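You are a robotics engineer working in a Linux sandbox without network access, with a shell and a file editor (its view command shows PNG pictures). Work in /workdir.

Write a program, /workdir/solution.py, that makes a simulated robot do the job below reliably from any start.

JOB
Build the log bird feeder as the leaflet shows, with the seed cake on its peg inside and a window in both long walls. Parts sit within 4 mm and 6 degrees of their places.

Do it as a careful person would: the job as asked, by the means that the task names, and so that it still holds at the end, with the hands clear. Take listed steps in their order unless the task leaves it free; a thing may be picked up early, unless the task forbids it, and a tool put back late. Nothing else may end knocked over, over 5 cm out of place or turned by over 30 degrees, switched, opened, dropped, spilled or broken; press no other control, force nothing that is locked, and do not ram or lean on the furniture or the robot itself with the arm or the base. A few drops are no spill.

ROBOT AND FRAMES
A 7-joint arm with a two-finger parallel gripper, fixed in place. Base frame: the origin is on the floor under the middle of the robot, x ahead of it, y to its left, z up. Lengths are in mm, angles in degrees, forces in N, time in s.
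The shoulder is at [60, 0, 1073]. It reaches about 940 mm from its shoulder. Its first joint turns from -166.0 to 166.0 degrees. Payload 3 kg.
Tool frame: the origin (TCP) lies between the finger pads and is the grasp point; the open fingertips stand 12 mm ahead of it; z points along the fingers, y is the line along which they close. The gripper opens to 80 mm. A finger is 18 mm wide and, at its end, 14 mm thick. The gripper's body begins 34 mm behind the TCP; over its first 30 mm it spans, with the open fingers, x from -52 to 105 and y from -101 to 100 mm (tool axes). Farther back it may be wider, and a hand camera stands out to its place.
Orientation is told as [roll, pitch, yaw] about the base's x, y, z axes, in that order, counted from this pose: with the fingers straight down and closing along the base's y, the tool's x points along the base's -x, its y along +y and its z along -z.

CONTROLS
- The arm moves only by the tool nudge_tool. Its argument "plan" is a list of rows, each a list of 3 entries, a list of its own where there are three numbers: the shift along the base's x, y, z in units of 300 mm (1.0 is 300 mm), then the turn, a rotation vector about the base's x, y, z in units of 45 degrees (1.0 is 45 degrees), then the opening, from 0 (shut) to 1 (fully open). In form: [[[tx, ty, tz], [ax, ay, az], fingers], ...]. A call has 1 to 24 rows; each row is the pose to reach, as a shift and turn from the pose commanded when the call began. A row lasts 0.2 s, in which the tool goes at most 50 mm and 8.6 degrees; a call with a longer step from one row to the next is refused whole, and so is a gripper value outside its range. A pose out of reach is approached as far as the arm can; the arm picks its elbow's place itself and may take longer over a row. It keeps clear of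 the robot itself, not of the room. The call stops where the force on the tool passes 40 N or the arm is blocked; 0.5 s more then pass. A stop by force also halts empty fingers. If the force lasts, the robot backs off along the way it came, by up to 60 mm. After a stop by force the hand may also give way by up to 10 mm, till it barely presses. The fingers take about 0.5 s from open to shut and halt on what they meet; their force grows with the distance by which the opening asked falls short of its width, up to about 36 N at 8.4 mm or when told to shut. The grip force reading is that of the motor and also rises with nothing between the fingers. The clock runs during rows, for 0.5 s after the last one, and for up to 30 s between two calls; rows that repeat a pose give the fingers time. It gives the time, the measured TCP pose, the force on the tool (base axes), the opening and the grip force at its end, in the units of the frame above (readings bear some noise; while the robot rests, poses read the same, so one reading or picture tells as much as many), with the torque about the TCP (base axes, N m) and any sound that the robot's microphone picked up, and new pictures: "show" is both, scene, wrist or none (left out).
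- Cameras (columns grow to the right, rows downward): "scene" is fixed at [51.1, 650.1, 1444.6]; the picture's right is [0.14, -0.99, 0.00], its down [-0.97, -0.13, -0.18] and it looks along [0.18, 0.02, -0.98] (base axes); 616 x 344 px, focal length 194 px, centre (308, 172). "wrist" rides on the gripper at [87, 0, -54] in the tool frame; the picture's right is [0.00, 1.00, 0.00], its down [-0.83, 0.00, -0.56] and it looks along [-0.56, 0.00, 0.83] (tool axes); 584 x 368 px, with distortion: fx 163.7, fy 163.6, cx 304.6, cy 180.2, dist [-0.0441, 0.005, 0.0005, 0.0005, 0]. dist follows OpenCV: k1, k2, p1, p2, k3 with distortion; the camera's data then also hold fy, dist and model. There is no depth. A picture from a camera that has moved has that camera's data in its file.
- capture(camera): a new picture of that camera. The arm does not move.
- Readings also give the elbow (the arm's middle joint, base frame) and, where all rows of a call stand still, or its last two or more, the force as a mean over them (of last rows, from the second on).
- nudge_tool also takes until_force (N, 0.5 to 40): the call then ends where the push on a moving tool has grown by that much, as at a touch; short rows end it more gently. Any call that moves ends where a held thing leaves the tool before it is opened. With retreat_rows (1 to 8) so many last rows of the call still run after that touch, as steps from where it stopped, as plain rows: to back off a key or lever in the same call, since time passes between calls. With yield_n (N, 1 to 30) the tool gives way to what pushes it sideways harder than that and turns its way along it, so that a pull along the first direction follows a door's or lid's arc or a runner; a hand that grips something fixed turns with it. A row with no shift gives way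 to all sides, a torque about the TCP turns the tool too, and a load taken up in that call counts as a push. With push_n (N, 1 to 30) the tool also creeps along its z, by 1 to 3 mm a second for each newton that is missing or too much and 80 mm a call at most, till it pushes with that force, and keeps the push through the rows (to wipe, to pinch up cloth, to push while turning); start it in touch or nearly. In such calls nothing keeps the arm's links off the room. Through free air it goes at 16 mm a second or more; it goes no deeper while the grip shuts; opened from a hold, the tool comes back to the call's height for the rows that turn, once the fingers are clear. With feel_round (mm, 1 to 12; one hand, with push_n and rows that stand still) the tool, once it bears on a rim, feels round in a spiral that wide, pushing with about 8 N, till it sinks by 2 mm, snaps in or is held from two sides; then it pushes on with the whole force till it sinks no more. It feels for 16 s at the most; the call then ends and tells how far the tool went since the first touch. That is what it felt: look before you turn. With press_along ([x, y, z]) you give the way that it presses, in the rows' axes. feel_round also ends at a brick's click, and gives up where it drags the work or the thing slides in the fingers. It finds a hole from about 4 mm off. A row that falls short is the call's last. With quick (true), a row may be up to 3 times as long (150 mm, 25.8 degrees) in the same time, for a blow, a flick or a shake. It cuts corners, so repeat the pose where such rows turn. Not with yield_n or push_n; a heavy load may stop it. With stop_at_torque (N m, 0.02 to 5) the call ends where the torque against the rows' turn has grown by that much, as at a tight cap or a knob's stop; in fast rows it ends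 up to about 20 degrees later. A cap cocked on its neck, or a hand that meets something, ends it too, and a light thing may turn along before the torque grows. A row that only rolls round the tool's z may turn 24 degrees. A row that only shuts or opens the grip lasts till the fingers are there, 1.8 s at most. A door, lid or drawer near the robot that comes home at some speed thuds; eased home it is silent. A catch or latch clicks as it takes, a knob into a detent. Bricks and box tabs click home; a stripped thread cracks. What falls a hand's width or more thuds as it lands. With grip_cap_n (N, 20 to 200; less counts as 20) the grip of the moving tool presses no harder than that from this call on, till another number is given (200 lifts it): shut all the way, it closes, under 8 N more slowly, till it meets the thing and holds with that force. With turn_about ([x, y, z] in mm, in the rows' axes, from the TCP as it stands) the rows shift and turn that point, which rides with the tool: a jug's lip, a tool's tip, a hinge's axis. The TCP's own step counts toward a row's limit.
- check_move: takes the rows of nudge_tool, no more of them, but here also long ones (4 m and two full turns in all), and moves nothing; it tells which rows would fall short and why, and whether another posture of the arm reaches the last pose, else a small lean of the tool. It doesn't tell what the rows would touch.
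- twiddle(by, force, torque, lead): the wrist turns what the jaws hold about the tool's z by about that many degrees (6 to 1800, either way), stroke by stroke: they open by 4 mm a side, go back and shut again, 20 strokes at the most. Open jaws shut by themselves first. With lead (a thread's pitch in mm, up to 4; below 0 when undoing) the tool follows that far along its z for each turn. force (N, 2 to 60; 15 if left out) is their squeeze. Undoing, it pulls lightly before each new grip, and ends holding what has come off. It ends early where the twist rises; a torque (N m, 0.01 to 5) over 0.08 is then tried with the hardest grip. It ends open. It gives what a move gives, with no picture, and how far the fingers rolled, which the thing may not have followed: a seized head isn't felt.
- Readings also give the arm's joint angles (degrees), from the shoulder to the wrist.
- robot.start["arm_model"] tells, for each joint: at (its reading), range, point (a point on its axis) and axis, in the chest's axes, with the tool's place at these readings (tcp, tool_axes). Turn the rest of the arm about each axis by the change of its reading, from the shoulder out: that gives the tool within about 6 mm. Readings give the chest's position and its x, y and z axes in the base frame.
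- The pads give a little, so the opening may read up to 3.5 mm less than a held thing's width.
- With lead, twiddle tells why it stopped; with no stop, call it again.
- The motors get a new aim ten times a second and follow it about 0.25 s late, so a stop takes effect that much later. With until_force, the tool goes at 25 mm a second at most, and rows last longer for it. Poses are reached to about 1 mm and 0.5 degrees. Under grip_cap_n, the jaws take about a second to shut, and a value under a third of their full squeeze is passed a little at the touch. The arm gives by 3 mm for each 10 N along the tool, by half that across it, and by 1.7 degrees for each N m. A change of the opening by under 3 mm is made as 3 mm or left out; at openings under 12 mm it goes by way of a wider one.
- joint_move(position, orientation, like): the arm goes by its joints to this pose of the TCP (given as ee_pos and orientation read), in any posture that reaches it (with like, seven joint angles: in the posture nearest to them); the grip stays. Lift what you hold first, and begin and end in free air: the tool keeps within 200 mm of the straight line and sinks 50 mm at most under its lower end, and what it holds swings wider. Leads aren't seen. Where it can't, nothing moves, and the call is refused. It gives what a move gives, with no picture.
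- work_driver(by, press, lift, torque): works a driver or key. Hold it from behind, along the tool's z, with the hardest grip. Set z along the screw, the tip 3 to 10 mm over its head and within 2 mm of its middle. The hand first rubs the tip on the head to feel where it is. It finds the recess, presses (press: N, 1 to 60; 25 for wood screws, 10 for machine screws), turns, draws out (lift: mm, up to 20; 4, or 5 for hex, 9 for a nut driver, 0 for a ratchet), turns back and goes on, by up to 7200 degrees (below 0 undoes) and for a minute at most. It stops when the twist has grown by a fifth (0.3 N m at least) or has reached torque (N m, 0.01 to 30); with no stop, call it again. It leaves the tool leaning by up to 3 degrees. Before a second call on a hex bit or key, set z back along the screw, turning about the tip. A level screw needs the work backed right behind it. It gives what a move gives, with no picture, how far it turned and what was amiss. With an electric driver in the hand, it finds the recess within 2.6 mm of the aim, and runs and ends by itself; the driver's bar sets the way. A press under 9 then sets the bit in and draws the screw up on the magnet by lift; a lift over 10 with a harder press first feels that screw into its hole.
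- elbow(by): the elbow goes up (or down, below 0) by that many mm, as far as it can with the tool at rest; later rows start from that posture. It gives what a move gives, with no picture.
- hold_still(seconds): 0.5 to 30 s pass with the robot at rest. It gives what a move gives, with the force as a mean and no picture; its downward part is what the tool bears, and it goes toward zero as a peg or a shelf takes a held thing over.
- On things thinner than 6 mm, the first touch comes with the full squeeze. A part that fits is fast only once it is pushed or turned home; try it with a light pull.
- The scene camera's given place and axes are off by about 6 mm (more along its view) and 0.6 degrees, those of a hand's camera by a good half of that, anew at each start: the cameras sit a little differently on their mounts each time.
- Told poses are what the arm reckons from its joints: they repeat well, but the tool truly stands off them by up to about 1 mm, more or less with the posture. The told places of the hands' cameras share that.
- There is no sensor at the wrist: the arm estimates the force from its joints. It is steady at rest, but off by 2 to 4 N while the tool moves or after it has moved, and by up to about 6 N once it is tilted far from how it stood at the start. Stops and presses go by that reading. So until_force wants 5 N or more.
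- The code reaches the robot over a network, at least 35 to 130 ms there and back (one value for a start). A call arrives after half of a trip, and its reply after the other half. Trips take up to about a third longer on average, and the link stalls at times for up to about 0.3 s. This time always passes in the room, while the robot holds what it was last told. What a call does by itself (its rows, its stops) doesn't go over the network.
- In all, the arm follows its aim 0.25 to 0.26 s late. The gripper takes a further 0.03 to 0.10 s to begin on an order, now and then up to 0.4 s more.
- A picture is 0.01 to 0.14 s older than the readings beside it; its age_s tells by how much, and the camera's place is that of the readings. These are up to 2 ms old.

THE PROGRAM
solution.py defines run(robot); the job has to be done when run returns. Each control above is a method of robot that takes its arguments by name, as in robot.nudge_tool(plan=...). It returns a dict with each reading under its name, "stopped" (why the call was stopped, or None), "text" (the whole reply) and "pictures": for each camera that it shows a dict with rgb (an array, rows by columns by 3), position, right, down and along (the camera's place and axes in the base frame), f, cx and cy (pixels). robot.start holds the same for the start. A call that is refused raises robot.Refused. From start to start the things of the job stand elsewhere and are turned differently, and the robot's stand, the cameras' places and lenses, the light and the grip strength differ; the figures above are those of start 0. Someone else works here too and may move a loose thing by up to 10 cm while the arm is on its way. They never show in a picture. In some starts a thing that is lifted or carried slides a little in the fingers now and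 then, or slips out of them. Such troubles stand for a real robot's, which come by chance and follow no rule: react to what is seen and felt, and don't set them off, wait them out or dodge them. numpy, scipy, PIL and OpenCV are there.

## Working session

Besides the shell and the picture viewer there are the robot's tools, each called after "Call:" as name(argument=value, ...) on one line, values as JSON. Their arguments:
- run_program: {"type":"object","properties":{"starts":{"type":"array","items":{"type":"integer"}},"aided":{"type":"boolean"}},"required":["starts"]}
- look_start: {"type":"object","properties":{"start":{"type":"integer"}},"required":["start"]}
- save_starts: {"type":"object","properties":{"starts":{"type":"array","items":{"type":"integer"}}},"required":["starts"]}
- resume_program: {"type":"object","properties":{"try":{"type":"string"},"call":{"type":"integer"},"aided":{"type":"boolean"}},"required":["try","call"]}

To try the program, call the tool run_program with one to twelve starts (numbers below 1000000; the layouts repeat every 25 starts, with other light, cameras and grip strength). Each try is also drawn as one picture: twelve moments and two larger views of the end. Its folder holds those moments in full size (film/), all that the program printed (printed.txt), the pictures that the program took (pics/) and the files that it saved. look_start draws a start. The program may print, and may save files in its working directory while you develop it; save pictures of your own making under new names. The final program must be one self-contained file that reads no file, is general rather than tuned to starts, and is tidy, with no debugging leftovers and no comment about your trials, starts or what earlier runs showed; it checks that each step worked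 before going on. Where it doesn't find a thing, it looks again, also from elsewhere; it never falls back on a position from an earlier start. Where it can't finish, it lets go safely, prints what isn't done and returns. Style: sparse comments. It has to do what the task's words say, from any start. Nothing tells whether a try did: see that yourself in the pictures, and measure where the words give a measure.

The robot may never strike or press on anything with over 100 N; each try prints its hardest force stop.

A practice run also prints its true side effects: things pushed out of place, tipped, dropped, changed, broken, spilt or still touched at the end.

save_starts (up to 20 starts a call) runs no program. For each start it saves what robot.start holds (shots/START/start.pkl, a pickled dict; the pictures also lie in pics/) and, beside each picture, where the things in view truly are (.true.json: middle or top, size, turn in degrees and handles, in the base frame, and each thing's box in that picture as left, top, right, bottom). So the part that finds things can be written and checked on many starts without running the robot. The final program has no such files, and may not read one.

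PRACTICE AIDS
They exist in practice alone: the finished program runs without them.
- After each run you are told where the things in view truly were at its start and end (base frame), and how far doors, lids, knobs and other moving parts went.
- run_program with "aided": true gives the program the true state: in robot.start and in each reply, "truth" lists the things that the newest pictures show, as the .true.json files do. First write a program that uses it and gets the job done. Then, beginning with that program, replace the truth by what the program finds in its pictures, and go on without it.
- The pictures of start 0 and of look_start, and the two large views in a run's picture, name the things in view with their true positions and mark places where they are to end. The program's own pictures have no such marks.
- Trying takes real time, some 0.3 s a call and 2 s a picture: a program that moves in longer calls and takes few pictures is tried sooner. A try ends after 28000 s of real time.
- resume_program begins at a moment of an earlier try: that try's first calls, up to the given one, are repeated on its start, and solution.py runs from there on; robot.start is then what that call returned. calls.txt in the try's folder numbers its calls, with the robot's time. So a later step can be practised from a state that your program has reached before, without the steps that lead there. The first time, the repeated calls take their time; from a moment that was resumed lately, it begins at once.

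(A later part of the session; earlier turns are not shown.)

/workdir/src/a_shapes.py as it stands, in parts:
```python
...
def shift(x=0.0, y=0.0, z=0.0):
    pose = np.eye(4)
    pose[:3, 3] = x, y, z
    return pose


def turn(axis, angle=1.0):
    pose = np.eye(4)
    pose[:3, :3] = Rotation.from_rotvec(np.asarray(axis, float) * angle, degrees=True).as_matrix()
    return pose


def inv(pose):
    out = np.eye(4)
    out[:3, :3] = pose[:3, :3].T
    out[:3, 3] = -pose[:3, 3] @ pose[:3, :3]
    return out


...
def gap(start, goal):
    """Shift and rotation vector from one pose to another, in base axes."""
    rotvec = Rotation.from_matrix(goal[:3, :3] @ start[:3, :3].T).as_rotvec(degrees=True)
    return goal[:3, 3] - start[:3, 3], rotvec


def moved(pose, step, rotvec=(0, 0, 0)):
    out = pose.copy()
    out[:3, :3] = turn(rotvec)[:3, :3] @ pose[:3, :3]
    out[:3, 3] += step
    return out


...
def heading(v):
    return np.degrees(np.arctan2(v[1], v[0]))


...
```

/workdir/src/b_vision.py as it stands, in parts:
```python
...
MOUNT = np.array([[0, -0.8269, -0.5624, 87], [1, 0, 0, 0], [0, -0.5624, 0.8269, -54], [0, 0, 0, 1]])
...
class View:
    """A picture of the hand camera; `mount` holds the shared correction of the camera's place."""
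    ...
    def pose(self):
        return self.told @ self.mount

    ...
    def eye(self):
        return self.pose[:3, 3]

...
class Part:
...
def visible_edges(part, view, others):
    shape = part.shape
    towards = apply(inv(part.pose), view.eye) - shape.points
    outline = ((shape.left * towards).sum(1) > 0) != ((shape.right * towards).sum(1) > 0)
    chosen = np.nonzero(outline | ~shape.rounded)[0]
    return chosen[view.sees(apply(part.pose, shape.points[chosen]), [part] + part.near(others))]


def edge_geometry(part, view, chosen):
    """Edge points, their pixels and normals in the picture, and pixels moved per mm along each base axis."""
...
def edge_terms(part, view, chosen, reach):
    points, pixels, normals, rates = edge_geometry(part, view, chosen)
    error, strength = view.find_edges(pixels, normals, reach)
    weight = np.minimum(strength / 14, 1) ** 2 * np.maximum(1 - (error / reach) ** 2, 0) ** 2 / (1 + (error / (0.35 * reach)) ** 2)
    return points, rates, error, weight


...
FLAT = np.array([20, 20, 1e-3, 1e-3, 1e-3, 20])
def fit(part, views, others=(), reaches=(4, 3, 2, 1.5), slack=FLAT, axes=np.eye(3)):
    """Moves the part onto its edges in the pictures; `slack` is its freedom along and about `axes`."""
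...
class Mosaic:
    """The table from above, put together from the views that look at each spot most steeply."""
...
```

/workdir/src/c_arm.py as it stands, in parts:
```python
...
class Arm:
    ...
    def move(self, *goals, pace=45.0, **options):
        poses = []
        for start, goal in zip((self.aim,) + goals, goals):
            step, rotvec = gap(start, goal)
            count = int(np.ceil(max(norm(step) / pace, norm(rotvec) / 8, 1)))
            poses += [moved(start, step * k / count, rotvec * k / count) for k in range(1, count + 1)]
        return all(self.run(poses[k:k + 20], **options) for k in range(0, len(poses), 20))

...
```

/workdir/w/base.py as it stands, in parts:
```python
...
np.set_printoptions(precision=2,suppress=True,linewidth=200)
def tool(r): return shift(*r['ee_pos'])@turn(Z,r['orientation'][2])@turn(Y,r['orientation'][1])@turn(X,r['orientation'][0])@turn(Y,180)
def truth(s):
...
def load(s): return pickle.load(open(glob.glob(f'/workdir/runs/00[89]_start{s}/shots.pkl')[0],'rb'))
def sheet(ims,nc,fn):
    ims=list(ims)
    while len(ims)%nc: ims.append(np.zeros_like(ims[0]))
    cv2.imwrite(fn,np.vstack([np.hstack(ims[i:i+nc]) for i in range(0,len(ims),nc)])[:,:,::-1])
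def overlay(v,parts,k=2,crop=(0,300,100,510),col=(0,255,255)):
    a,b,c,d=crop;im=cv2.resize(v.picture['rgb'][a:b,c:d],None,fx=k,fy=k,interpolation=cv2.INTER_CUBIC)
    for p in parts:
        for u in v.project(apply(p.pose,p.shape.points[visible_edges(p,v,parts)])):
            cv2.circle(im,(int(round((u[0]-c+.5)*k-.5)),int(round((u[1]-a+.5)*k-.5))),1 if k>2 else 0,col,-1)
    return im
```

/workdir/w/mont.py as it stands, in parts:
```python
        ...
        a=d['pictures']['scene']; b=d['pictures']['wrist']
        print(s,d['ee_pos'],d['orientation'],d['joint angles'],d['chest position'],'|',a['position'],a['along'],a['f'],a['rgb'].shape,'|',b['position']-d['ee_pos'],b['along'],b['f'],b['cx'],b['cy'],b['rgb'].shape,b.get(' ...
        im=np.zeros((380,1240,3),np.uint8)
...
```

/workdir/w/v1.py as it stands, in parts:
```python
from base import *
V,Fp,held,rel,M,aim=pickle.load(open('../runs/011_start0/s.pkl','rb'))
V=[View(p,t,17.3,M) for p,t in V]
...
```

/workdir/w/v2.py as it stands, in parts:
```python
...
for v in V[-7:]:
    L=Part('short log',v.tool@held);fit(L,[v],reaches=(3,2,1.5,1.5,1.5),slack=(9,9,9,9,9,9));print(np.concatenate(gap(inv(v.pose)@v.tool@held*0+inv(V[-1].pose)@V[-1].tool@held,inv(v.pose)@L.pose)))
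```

View /workdir/w/m0.png

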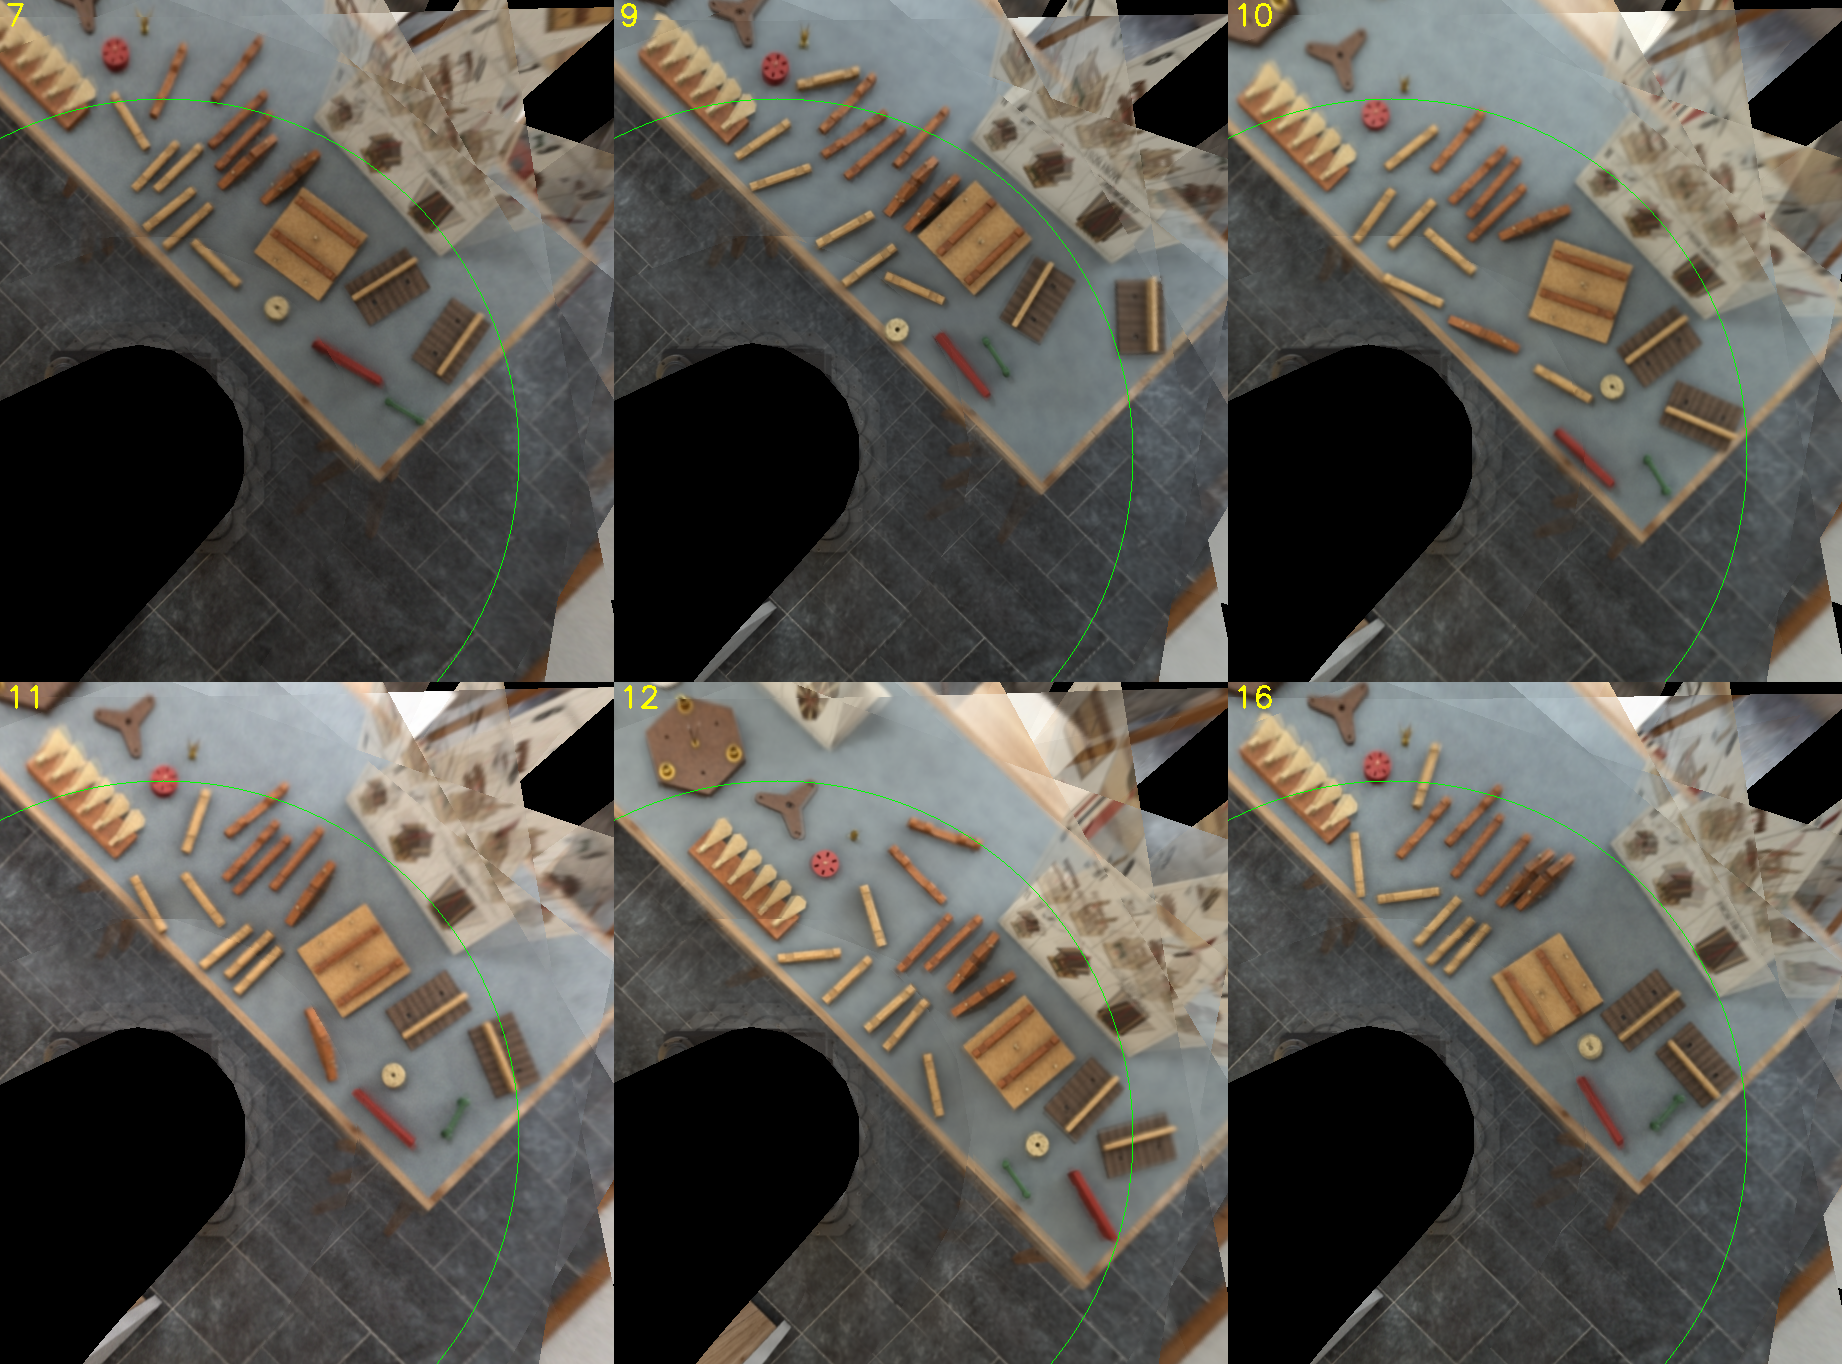

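View /workdir/w/m1.png

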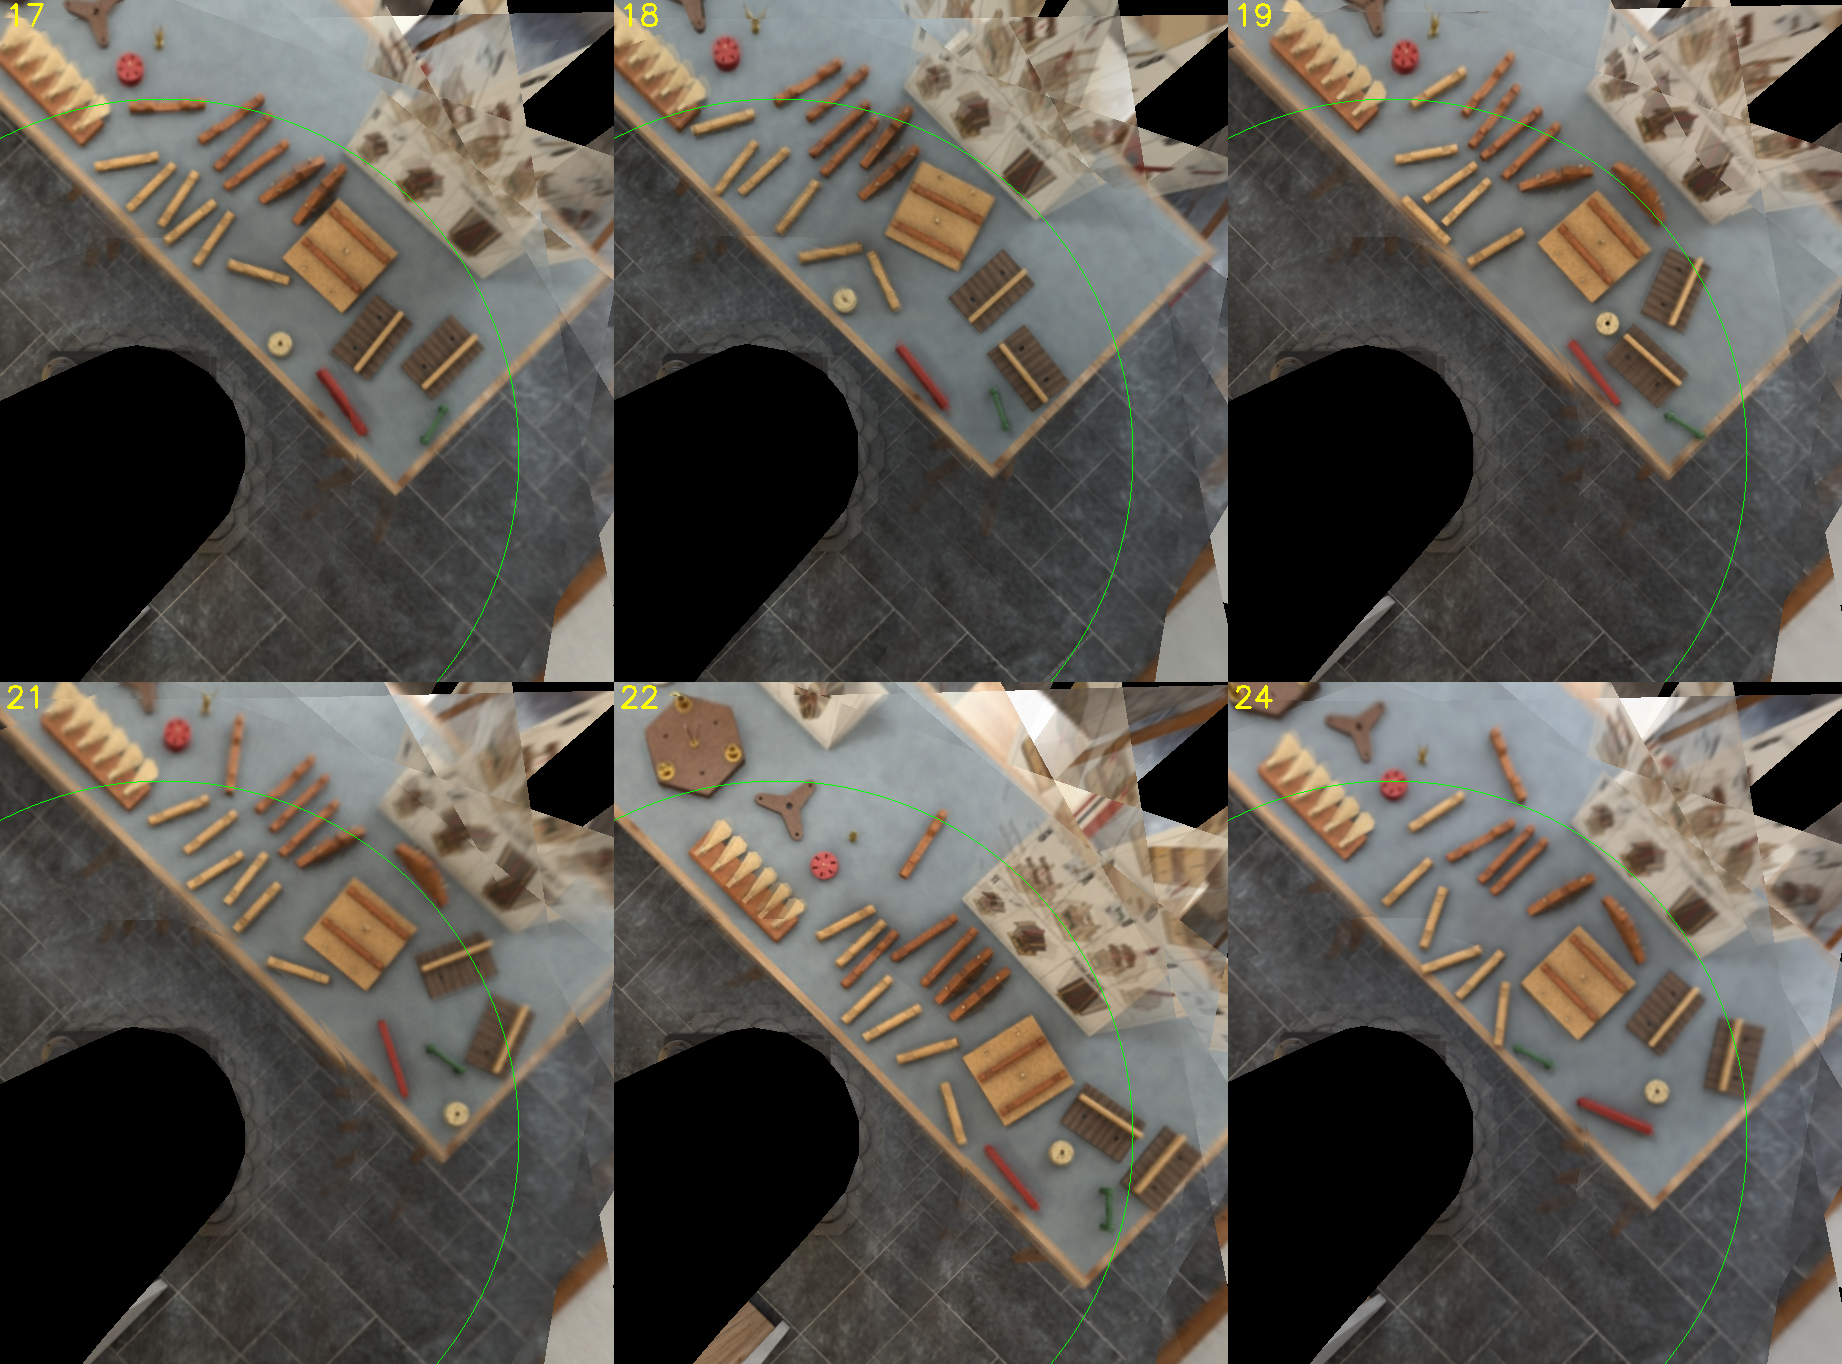

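```bash
cd /workdir/w; cat > h1.py <<'E'
from base import *
st,S=load(3);M=np.eye(4);V=[View(p,tool(r),80,M) for r,p in S]
ims=[]
for h in (0,15,30,45,60,75,90,105):
    m=Mosaic(V,(-250,430),(300,950),740+h,1.2)
    w=[np.clip(s-.55,0,1) for _,s in m.layers];im=sum(r*k[...,None] for (r,_),k in zip(m.layers,w))/(sum(w)+1e-9)[...,None]
    im=np.clip(im,0,255).astype(np.uint8)[::-1].copy();cv2.putText(im,str(h),(5,25),0,1,(255,255,0),2);ims.append(im)
sheet(ims,4,'a.png')
E
python3 h1.py
```

```text
(no output)
```

View /workdir/w/a.png

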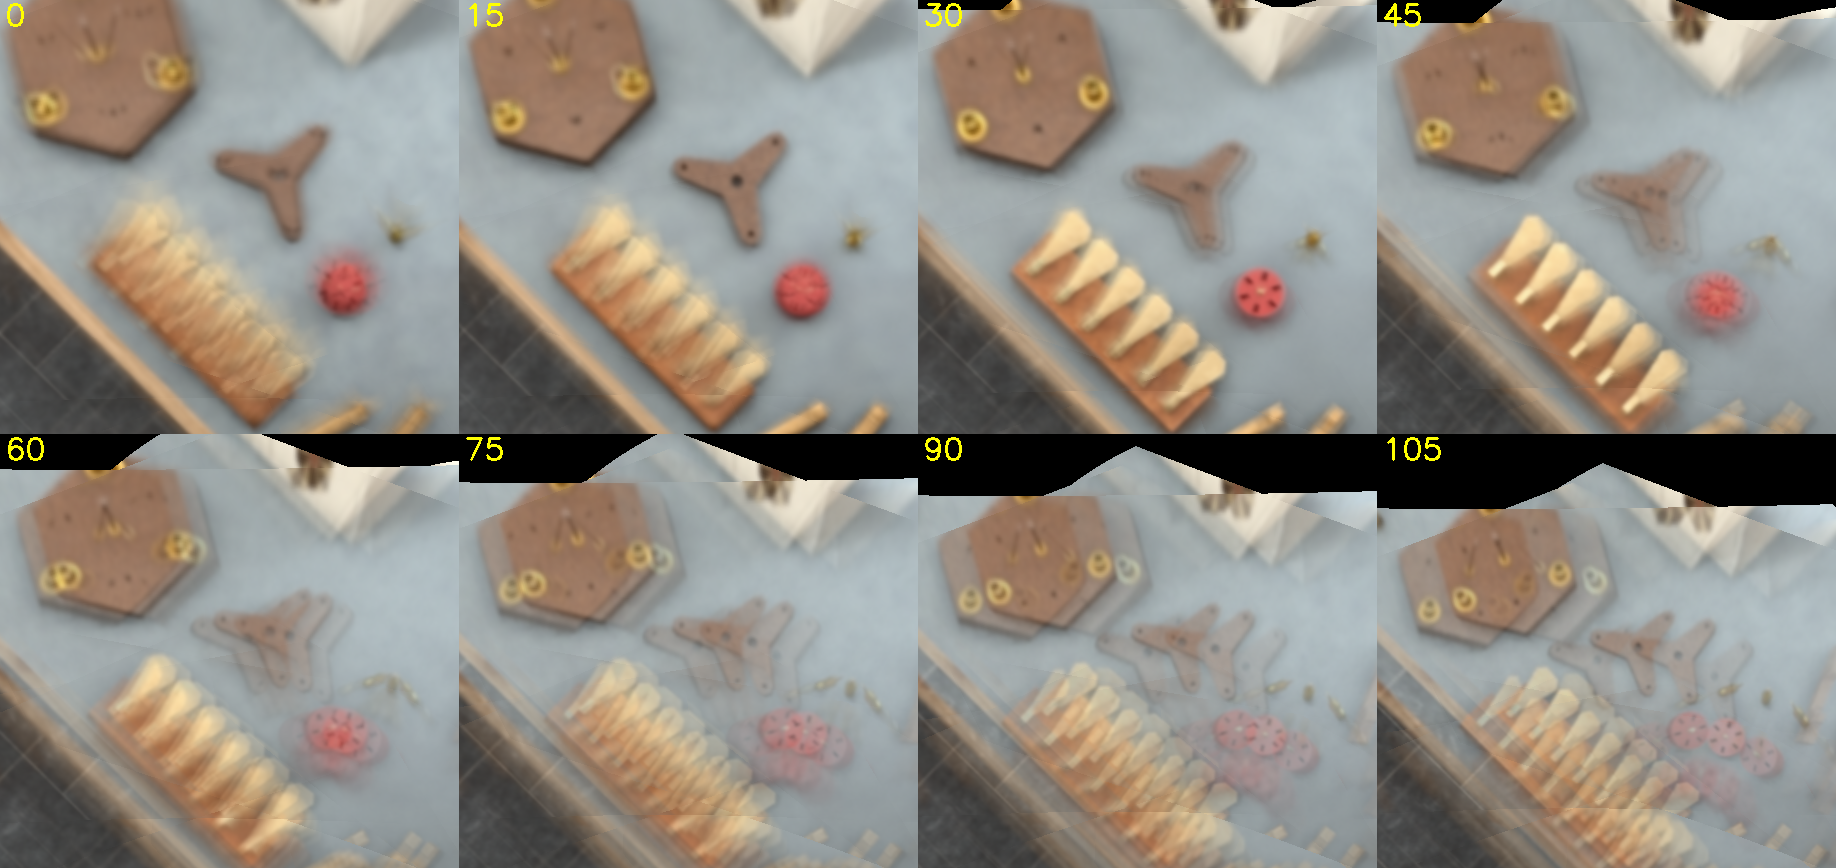

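```bash
cd /workdir/w; cat > v3.py <<'E'
from base import *
V,Fp,held,rel,M,aim=pickle.load(open('../runs/011_start0/s.pkl','rb'))
V=[View(p,t,17.3,M) for p,t in V]
v=V[-1];ref=inv(Fp@rel)@v.tool@held
for sl in [FLAT,(5,5,5,1e-3,1e-3,5),(5,5,5,5,5,5)]:
  for hs in [(3,1,3,1,3,1),(3,.1,3,.1,3,.1)]:
    F=Part('floor',Fp.copy());L=Part('short log',v.tool@held)
    fit(L,[v],reaches=(3,2,1.5,1.5,1.2,1.2),slack=hs,axes=v.tool[:3,:3]);fit(F,[v],[L],reaches=(3,2,1.5,1.5,1.2,1.2),slack=sl)
    print(np.concatenate(gap(ref,inv(F.pose@rel)@L.pose)),np.concatenate(gap(Fp,F.pose)))
for P in (F,L):
    ch=visible_edges(P,v,[F,L]);pts,rates,err,w=edge_terms(P,v,ch,1.5);print(P.kind,len(ch),np.sqrt((w*err**2).sum()/w.sum()),w.mean())
im=overlay(v,[],5,(100,330,60,420))
for P in (F,L):
    ch=visible_edges(P,v,[F,L]);pts,px,n,r=edge_geometry(P,v,ch);_,_,err,w=edge_terms(P,v,ch,1.5)
    for u,nn,e,ww in zip(px,n,err,w):
        a=(u-(60,100)+.5)*5-.5;b=a+nn*e*5*5
        if ww>.1: cv2.line(im,tuple(np.round(a).astype(int)),tuple(np.round(b).astype(int)),(0,int(255*ww),255),1);cv2.circle(im,tuple(np.round(a).astype(int)),1,(255,255,255),-1)
sheet([im],1,'a.png')
for s in range(25):
    st=pickle.load(open(f'../shots/{s}/start.pkl','rb'));p=np.array(st['ee_pos']);print(s,p,round(heading(p-(60,0,0))),st['orientation'],st['chest position'],end=' | ')
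E
python3 v3.py
```

```text
[ 0.09 -0.02  0.04 -0.07 -0.04 -0.07] [-0.13  0.1  -0.    0.   -0.    0.08]
[ 0.09  0.    0.03 -0.   -0.03 -0.08] [-0.13  0.1  -0.    0.    0.    0.08]
[ 0.1  -0.03  0.09 -0.07 -0.04 -0.06] [-0.13  0.11 -0.06  0.    0.    0.07]
[ 0.1   0.    0.09 -0.   -0.03 -0.08] [-0.13  0.11 -0.06  0.   -0.    0.08]
[ 0.1   0.09  0.32 -0.18 -0.12 -0.04] [-0.17  0.08 -0.17  0.13 -0.02  0.05]
[ 0.1   0.12  0.33 -0.12 -0.1  -0.05] [-0.18  0.08 -0.17  0.14 -0.03  0.05]
floor 634 0.31251564780905944 0.42121004485130825
short log 187 0.23638459373234028 0.38859960891113404
0 [-100.7  381.5  989.5] 113 [0.0, 0.0, 0.0] [-0.1, 0.1, 1072.9] | 1 [ 503.4  -24.  1055.8] -3 [0.0, 0.0, 0.0] [0.1, -0.0, 1073.1] | 2 [ 432.5  219.9 1069.9] 31 [0.0, 0.0, 0.0] [-0.1, 0.1, 1073.0] | 3 [480.2 280.3 986.9] 34 [0.0, 0.0, 0.0] [-0.1, -0.0, 1072.8] | 4 [375.9 385.3 996. ] 51 [0.0, 0.0, 0.0] [0.1, -0.1, 1072.8] | 5 [ 352.3  334.  1062.7] 49 [0.1, -0.1, 0.0] [0.1, 0.1, 1072.9] | 6 [ -60.   406.2 1028.1] 106 [0.0, 0.1, 0.0] [0.0, 0.0, 1073.1] | 7 [ 383.1  297.7 1085.5] 43 [0.0, 0.0, 0.0] [-0.1, -0.0, 1073.0] | 8 [ 487.7   84.4 1054.8] 11 [0.0, 0.0, 0.0] [-0.1, 0.1, 1073.1] | 9 [ 348.8  438.1 1033.3] 57 [0.0, -0.1, 0.0] [-0.0, 0.1, 1072.9] | 10 [185.4 462.6 995.4] 75 [0.0, 0.0, 0.1] [0.1, 0.1, 1073.0] | 11 [ 268.3  401.  1007.9] 63 [-0.1, 0.0, -0.1] [0.1, 0.0, 1073.1] | 12 [ 547.4   62.  1044.4] 7 [0.0, 0.0, -0.1] [-0.0, 0.0, 1072.9] | 13 [ 290.3  391.2 1000. ] 60 [0.0, -0.1, 0.1] [0.2, 0.1, 1073.0] | 14 [ 471.2 -115.2  996.7] -16 [0.0, 0.0, -0.1] [-0.1, -0.1, 1073.1] | 15 [ -78.8  459.7 1006.1] 107 [0.0, 0.0, 0.0] [0.1, 0.0, 1073.1] | 16 [  12.3  439.7 1038.7] 96 [0.0, 0.0, 0.0] [0.1, 0.2, 1072.9] | 17 [ 347.5  412.  1066.1] 55 [0.0, 0.0, 0.0] [0.1, -0.0, 1072.9] | 18 [-91.5 399.8 985.2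] 111 [0.0, 0.0, -0.1] [-0.0, -0.1, 1073.1] | 19 [ 346.8  335.4 1083.9] 49 [0.0, 0.0, 0.0] [0.1, -0.1, 1073.1] | 20 [ 357.7  328.8 1078.7] 48 [0.1, 0.0, 0.0] [0.0, 0.0, 1072.9] | 21 [ 327.4  454.3 1057.2] 60 [0.0, 0.0, 0.1] [0.0, -0.1, 1072.9] | 22 [ 191.   416.2 1014.6] 73 [0.0, 0.0, 0.0] [0.0, 0.2, 1073.1] | 23 [ 534.7  -69.8 1077.5] -8 [0.0, -0.1, -0.1] [-0.1, -0.0, 1073.2] | 24 [ 360.9  427.9 1039.7] 55 [0.0, 0.0, 0.0] [0.0, -0.1, 1072.9] | 
```

View /workdir/w/a.png

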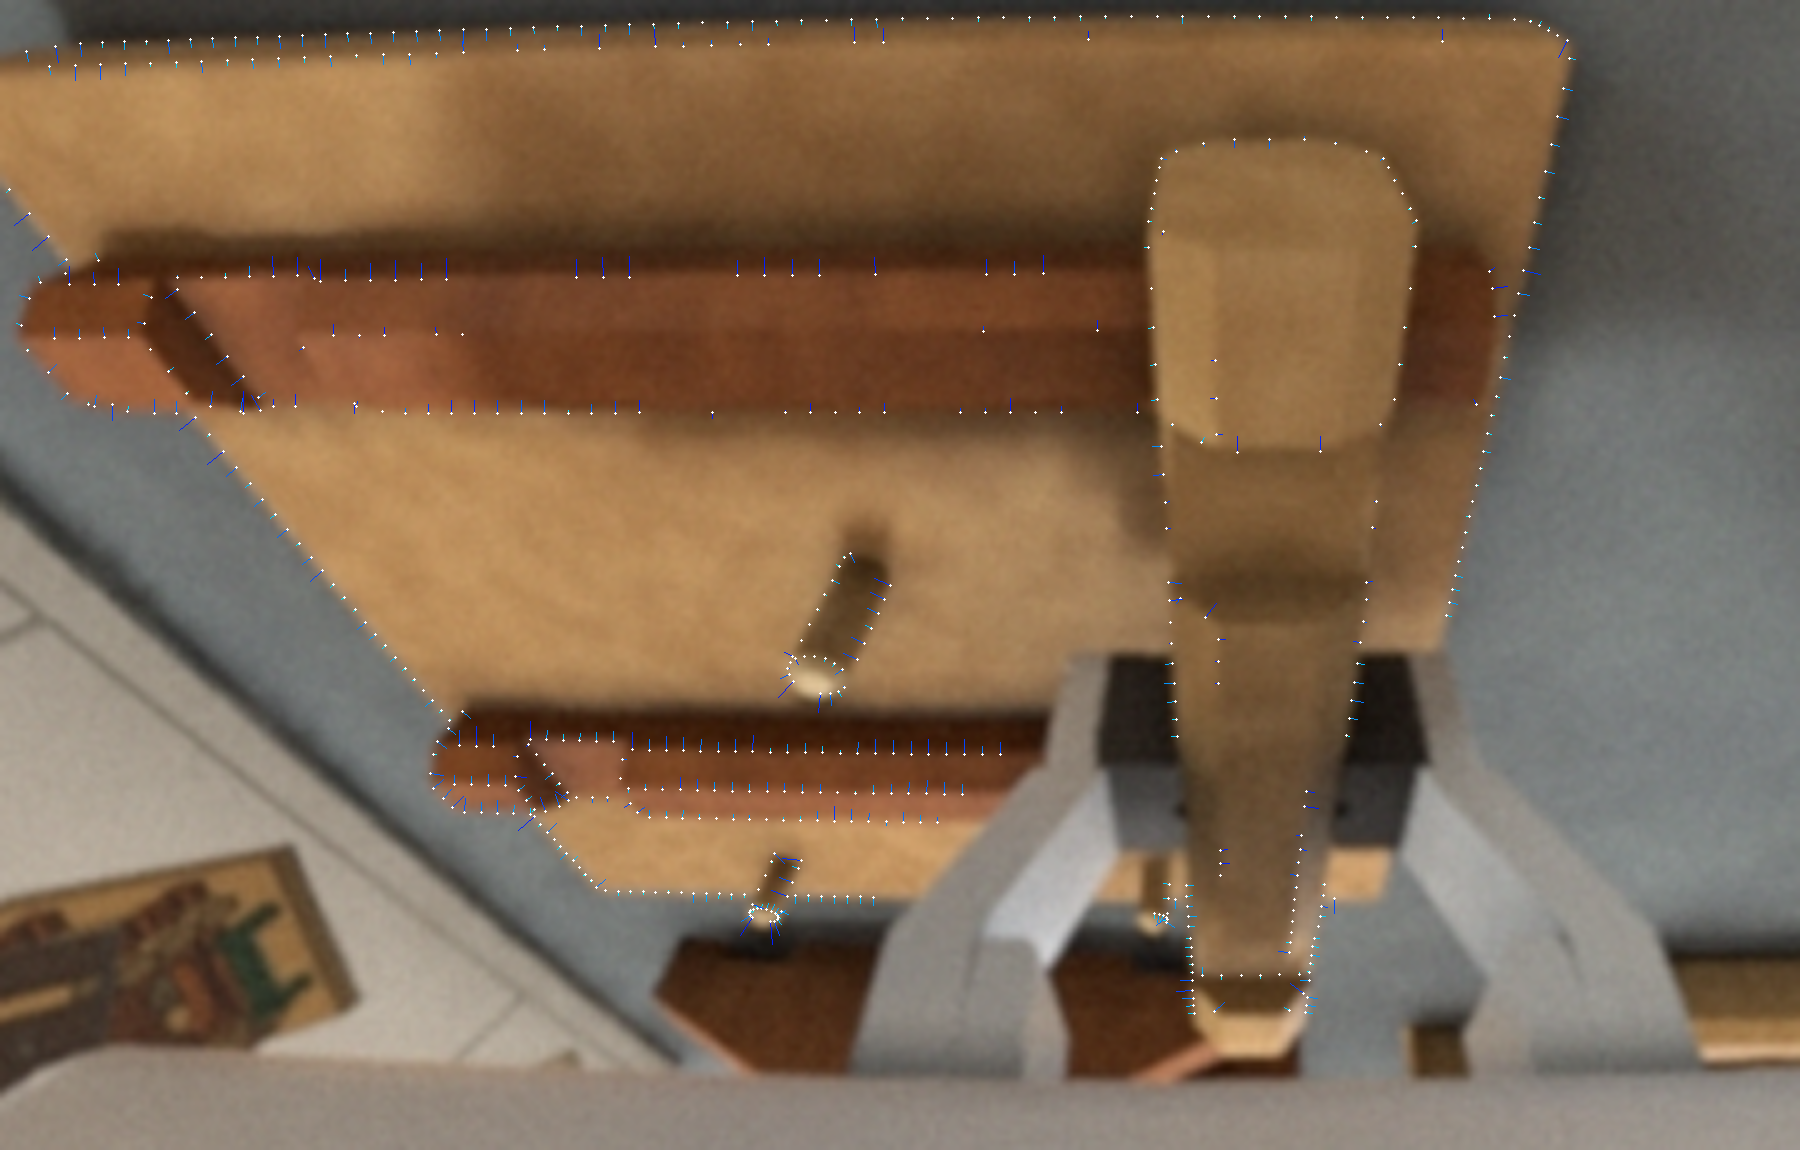

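```bash
cd /workdir; sed -n '20,32p' runs/011_start0/calls.txt | cut -c1-200; cat > w/exp2.py <<'E'

import pickle
np.set_printoptions(precision=2,suppress=True,linewidth=200)
def run(robot):
    a=Arm(robot);a.opening=0
    V,Fp,held,rel,M,aim=pickle.load(open('/workdir/runs/011_start0/s.pkl','rb'));a.mount[:]=M;a.aim=aim
    F=Part('floor',Fp);L=Part('short log',a.pose@held)
    def look():
        nonlocal held
        v=a.look();L.pose=a.pose@held;fit(L,[v],reaches=(4,3,2,1.5),slack=(3,1,3,1,3,1),axes=a.pose[:3,:3]);h=inv(a.pose)@L.pose
        p0=F.pose.copy();fit(F,[v],[L],reaches=(4,3,2,1.5,1.5));print('    hand',np.concatenate(gap(held,h)),'floor',np.concatenate(gap(p0,F.pose)));held=h
    def where(): return np.concatenate(gap(np.eye(4),inv(F.pose@rel)@a.pose@held))
    for depth,R in [(1.2,1.5),(2.2,1.5),(1.2,2.5)]:
      for off in [(1.5,0),(-.7,0),(.5,1.2),(-.4,-1)]:
        look();tg=F.pose@rel
        at=lambda x,y,z,w=0:tg@shift(off[0]+x,off[1]+y,z)@turn(Z,w)@inv(held)
        a.move(at(0,0,9),pace=5);a.move(at(0,0,6.6-depth),pace=2);w=where();f=a.force
        n=22;rows=[at(R*np.sqrt(k/n)*np.cos(t),R*np.sqrt(k/n)*np.sin(t),6.6-depth) for k in range(1,n+1) for t in [2*np.pi*2.5*np.sqrt(k/n)]]
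        a.run(rows);w2=where();f2=a.force
        a.move(at(0,0,3),pace=2)
        print(depth,R,off,w[:3],f,'->',w2[:3],f2,'->',where(),a.force)
        a.move(moved(a.aim,Z*12),pace=5)
    look()
E
cat src/a_shapes.py src/b_vision.py src/c_arm.py w/exp2.py > solution.py
```

```text
20 26.9 s nudge_tool
21 26.9 s capture
22 28.7 s nudge_tool
23 30.1 s nudge_tool
24 30.1 s capture
25 31.2 s nudge_tool
26 32.8 s nudge_tool
27 33.8 s nudge_tool
28 34.5 s nudge_tool
29 36.1 s nudge_tool
30 37.1 s nudge_tool
31 37.9 s nudge_tool
32 39.4 s nudge_tool
```

Call:
resume_program(try="011_start0", call=23)

```text
start 0: the program ran to its end; ended at 143 s after 73 calls; force stops 0; side effects: bf short3 is still touched; picture: runs/012_start0/film.png
truly, at the start (base frame, mm): feeder floor middle [406.0, 503.0, 758.0], turned -131.0 degrees; seed cake middle [406.0, 289.0, 752.0], turned -23.0 degrees; short log middle [-73.0, 679.0, 752.0], turned -158.0 degrees; short log middle [3.0, 605.0, 752.0], turned -137.0 degrees; window log middle [73.0, 826.0, 752.0], turned 77.0 degrees; window log middle [143.0, 739.0, 752.0], turned 43.0 degrees; short log middle [58.0, 553.0, 752.0], turned 76.0 degrees; short log middle [217.0, 349.0, 752.0], turned -69.0 degrees; window log middle [175.0, 691.0, 752.0], turned 50.0 degrees; window log middle [222.0, 680.0, 752.0], turned 45.0 degrees; short log middle [126.0, 504.0, 752.0], turned 52.0 degrees; short log middle [146.0, 456.0, 752.0], turned 47.0 degrees; gable middle [253.0, 642.0, 764.0], turned -135.0 degrees; roof half middle [552.0, 381.0, 750.0], turned -38.0 degrees; gable middle [297.0, 624.0, 764.0], turned 46.0 degrees; roof half middle [725.0, 306.0, 750.0], turned -110.0 degrees
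truly, at the end (base frame, mm): feeder floor middle [401.0, 507.0, 758.0], turned -131.0 degrees; seed cake middle [406.0, 289.0, 752.0], turned -23.0 degrees; short log middle [-73.0, 679.0, 752.0], turned -158.0 degrees; short log middle [3.0, 605.0, 752.0], turned -137.0 degrees; window log middle [73.0, 826.0, 752.0], turned 77.0 degrees; window log middle [143.0, 739.0, 752.0], turned 43.0 degrees; short log middle [58.0, 553.0, 752.0], turned 76.0 degrees; short log middle [374.0, 453.0, 782.0], turned -41.0 degrees; window log middle [175.0, 691.0, 752.0], turned 50.0 degrees; window log middle [222.0, 680.0, 752.0], turned 45.0 degrees; short log middle [126.0, 504.0, 752.0], turned 52.0 degrees; short log middle [146.0, 456.0, 752.0], turned 47.0 degrees; gable middle [253.0, 642.0, 764.0], turned -135.0 degrees; roof half middle [552.0, 381.0, 750.0], turned -38.0 degrees; gable middle [297.0, 624.0, 764.0], turned 46.0 degrees; roof half middle [725.0, 306.0, 750.0], turned -110.0 degrees
0.34  0.1   0.    0.16 -0.01  0.08] floor [-0.46  0.67 -0.    0.    0.   -0.04]
1.2 1.5 (0.5, 1.2) [0.41 1.35 6.39] [-2.1 -2.7  4.1] -> [-0.43  1.41  5.49] [ 1.  -0.9  0.3] -> [ 0.16  1.15  3.09  0.06 -0.01  0.03] [0.9 0.5 0.6]
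    hand [-0.09 -0.   -0.17 -0.01 -0.07 -0.04] floor [ 0.64  1.25 -0.    0.    0.   -0.01]
1.2 1.5 (-0.4, -1) [-0.34 -1.28  6.56] [ 0.4 -2.1  3.3] -> [-0.81 -0.9   5.16] [ 0.7 -2.3 -0.9] -> [-0.42 -1.07  3.26  0.05  0.06  0.08] [-0.2  0.  -1.3]
    hand [-0.33  0.08 -0.13  0.01 -0.01 -0.  ] floor [-1.26  0.12 -0.    0.    0.    0.01]
2.2 1.5 (1.5, 0) [1.34 0.39 6.58] [-2.2 -0.5  3.2] -> [0.86 1.58 6.88] [0.  0.4 3.1] -> [ 1.11  1.2   6.78  0.47 -0.03  0.17] [-0.8  1.8  5.1]
    hand [-0.05  0.02  0.03  0.   -0.04  0.08] floor [ 0.02 -0.05 -0.    0.    0.    0.04]
2.2 1.5 (-0.7, 0) [-0.34 -0.31  4.36] [-0.2 -1.  -0.2] -> [-2.28  0.26  4.56] [ 1.1  0.1 -0.4] -> [-0.96  0.23  3.06  0.07  0.11  0.05] [-1.6  1.1 -0.3]
    hand [ 0.26 -0.22 -0.32 -0.06  0.02  0.02] floor [-0.43  1.04  0.    0.   -0.   -0.06]
2.2 1.5 (0.5, 1.2) [0.43 1.63 7.07] [-2.2  0.   4.1] -> [-0.66  2.28  7.07] [ 1.  -1.6  3.6] -> [-0.6   2.26  6.97  0.41 -0.01 -0.01] [-2.6 -0.4  7.9]
    hand [ 0.    0.26  0.42  0.03 -0.   -0.1 ] floor [-0.42  0.25 -0.    0.    0.   -0.23]
2.2 1.5 (-0.4, -1) [ 0.87 -1.65  6.37] [-4.2 -4.6 14.9] -> [-0.27 -1.69  0.77] [ 0.4 -2.2 -0.6] -> [-1.42 -1.27  2.35  0.24  0.09  0.01] [-1.  -2.3 -0.9]
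    hand [-0.15 -0.1  -0.15  0.01  0.04  0.06] floor [-1.23 -0.85 -0.    0.    0.    0.07]
1.2 2.5 (1.5, 0) [1.38 0.03 6.61] [-1.3 -2.6  4.3] -> [-1.15 -0.15  5.01] [0.5 0.3 0.6] -> [ 0.8  -0.74  2.81  0.15  0.05 -0.11] [-0.6  1.5 -0.2]
    hand [ 0.41  0.03 -0.58  0.06 -0.04  0.01] floor [ 0.22 -0.09  0.    0.   -0.    0.1 ]
1.2 2.5 (-0.7, 0) [-1.01  0.02  7.48] [-0.9 -2.1  3.9] -> [-3.18  0.53  5.48] [ 1.  -1.1 -0.1] -> [-1.27 -0.18  2.38  0.31  0.09 -0.12] [-1.5 -0.4  1.1]
    hand [-0.31 -0.12  0.56  0.05  0.15 -0.  ] floor [-0.33 -0.    0.    0.   -0.   -0.01]
1.2 2.5 (0.5, 1.2) [-0.09  1.21  6.82] [-1.3 -2.4  3.6] -> [-2.43  1.56  5.43] [-0.3  0.2 -0.3] -> [ 0.08  0.93  2.63  0.16 -0.05 -0.01] [-1.3 -0.5  0. ]
    hand [-0.08  0.11  0.28  0.01 -0.04 -0.01] floor [ 0.02  1.1  -0.   -0.    0.    0.03]
1.2 2.5 (-0.4, -1) [-0.7  -1.48  6.25] [-1.1 -2.   3.4] -> [-2.76 -1.37  5.45] [ 1.4  0.6 -0.7] -> [-1.28 -1.58  2.35  0.17 -0.02 -0.03] [-1.9  0.2  0.6]
    hand [ 0.18 -0.17 -0.74 -0.07  0.02  0.01] floor [-0.63 -0.67  0.    0.   -0.    0.15]
```

```bash
cd /workdir; head -8 runs/012_start0/printed.txt
```

```text
    hand [-0.1  -0.21  0.18 -0.04 -0.09 -0.01] floor [ 0.01  0.37 -0.   -0.    0.    0.05]
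1.2 1.5 (1.5, 0) [ 1.31 -0.3   5.47] [-1.6  1.1  0.3] -> [0.87 0.23 5.17] [ 1.3 -1.2  0.9] -> [ 1.34 -0.16  2.87 -0.1  -0.11  0.19] [0.4 0.6 0.8]
    hand [-0.06 -0.06  0.08 -0.    0.01  0.  ] floor [ 0.5  -0.07 -0.    0.    0.    0.13]
1.2 1.5 (-0.7, 0) [-0.88  0.24  6.39] [-0.8 -2.   2.7] -> [-1.56  0.29  5.49] [ 1.1 -0.6  0.5] -> [-0.83  0.02  3.49 -0.1  -0.02 -0.04] [2.3 1.3 1.7]
    hand [ 0.34  0.1   0.    0.16 -0.01  0.08] floor [-0.46  0.67 -0.    0.    0.   -0.04]
1.2 1.5 (0.5, 1.2) [0.41 1.35 6.39] [-2.1 -2.7  4.1] -> [-0.43  1.41  5.49] [ 1.  -0.9  0.3] -> [ 0.16  1.15  3.09  0.06 -0.01  0.03] [0.9 0.5 0.6]
    hand [-0.09 -0.   -0.17 -0.01 -0.07 -0.04] floor [ 0.64  1.25 -0.    0.    0.   -0.01]
1.2 1.5 (-0.4, -1) [-0.34 -1.28  6.56] [ 0.4 -2.1  3.3] -> [-0.81 -0.9   5.16] [ 0.7 -2.3 -0.9] -> [-0.42 -1.07  3.26  0.05  0.06  0.08] [-0.2  0.  -1.3]
```

```bash
cd /workdir/w; cat > v4.py <<'E'
from base import *
for s in (0,1,2,3,5,6,7,8,9,10):
    st,S=load(s);V=[View(p,tool(r),80,np.eye(4)) for r,p in S]
    d=np.array([(inv(v.tool)@v.told)[:3,3] for v in V]);r=np.array([gap(MOUNT,inv(v.tool)@v.told)[1] for v in V])
    print(s,d.mean(0),d.std(0),r.mean(0),r.std(0),V[0].picture['f'],V[0].rgb.shape,V[0].picture['cy'])
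    if s<2:print(d.T)
print(st.keys());print(st['arm_model'])
E
python3 v4.py
```

```text
0 [ 87.24  -0.44 -53.64] [0.59 0.82 0.22] [ 0.05  0.01 -0.05] [0.09 0.06 0.05] 163.7 (368, 584, 3) 180.2
[[ 86.49  85.53  86.99  87.23  87.27  87.85  87.83  87.47  87.5   87.59  87.7   87.82  87.39  87.57  87.38  87.01  86.39]
 [ -0.48  -0.73  -1.16  -1.11  -0.06  -0.32   0.42   0.37   0.86   0.9    0.1    0.33  -1.19  -1.4   -0.65  -1.86  -1.42]
 [-53.6  -53.45 -53.85 -53.75 -53.7  -53.71 -53.09 -53.85 -53.6  -53.8  -53.75 -54.05 -53.75 -53.51 -53.45 -53.66 -53.35]]
1 [ 85.91  -0.66 -53.77] [0.61 0.74 0.19] [ 0.   -0.04  0.06] [0.09 0.04 0.04] 163.7 (368, 584, 3) 180.2
[[ 85.27  85.25  85.41  85.42  85.69  86.15  86.29  86.69  87.18  87.05  86.4   85.95  86.    85.51  85.32  85.3   85.65]
 [  0.94   0.47  -0.14  -0.87  -1.53  -1.15  -1.21  -1.04  -1.43  -1.23  -1.67  -0.68  -0.94  -0.72  -0.39   0.32   0.12]
 [-54.2  -53.6  -53.7  -53.9  -53.71 -53.9  -53.71 -53.75 -53.8  -53.39 -53.96 -53.7  -53.9  -53.46 -53.6  -53.75 -54.  ]]
2 [ 86.16   0.38 -53.65] [0.38 0.56 0.18] [ 0.04 -0.    0.05] [0.04 0.06 0.03] 163.7 (368, 584, 3) 180.2
3 [ 86.43   0.63 -53.64] [0.55 0.47 0.19] [ 0.03 -0.03 -0.04] [0.08 0.05 0.03] 163.7 (368, 584, 3) 180.2
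5 [ 85.73   0.29 -53.54] [0.37 0.88 0.25] [-0.02  0.03 -0.02] [0.1  0.08 0.07] 163.7 (368, 584, 3) 180.2
6 [ 86.98  -0.49 -53.69] [0.56 0.44 0.21] [ 0.06 -0.01  0.13] [0.06 0.04 0.03] 163.7 (368, 584, 3) 180.2
7 [ 87.07   0.3  -53.66] [0.4  0.47 0.22] [-0.02  0.01 -0.1 ] [0.05 0.03 0.04] 163.7 (368, 584, 3) 180.2
8 [ 86.05   0.49 -53.66] [0.55 0.55 0.18] [0.   0.03 0.03] [0.05 0.04 0.04] 163.7 (368, 584, 3) 180.2
9 [ 86.25   0.63 -53.7 ] [0.85 0.57 0.24] [-0.02 -0.01 -0.01] [0.08 0.03 0.04] 163.7 (368, 584, 3) 180.2
10 [ 86.1   -0.65 -53.67] [0.62 0.7  0.26] [-0.01 -0.02  0.04] [0.08 0.06 0.04] 163.7 (368, 584, 3) 180.2
dict_keys(['stopped', 'text', 't', 'ee_pos', 'orientation', 'wrist_force', 'torque', 'width', 'finger_force', 'joint angles', 'elbow', 'chest position', 'chest axes', 'pictures', 'arm_model'])
{'at': [74.82, -5.94, 0.02, 137.55, -0.04, 48.38, 74.79], 'range': [[-164.0, 164.0], [-99.0, 99.0], [-164.0, 164.0], [6.0, 174.0], [-164.0, 164.0], [-33.0, 179.0], [-209.0, 119.0]], 'point': [[60.0, 0.0, 0.0], [60.0, 0.0, 0.0], [51.4, -31.5, 314.3], [72.9, 47.7, 322.8], [162.3, 377.6, 129.5], [162.3, 377.6, 129.5], [185.4, 462.6, 22.5]], 'axis': [[0.0, 0.0, 1.0], [-0.9651, 0.2619, 0.0], [-0.0271, -0.0998, 0.9946], [-0.9652, 0.2616, 0.0], [0.1956, 0.7216, -0.6641], [-0.9653, 0.2612, -0.0005], [0.0006, 0.0, -1.0]], 'slides': [False, False, False, False, False, False, False], 'tcp': [185.4, 462.6, -77.5], 'tool_axes': [[-1.0, -0.0012, -0.0006], [-0.0012, 1.0, 0.0], [0.0006, 0.0, -1.0]]}
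```

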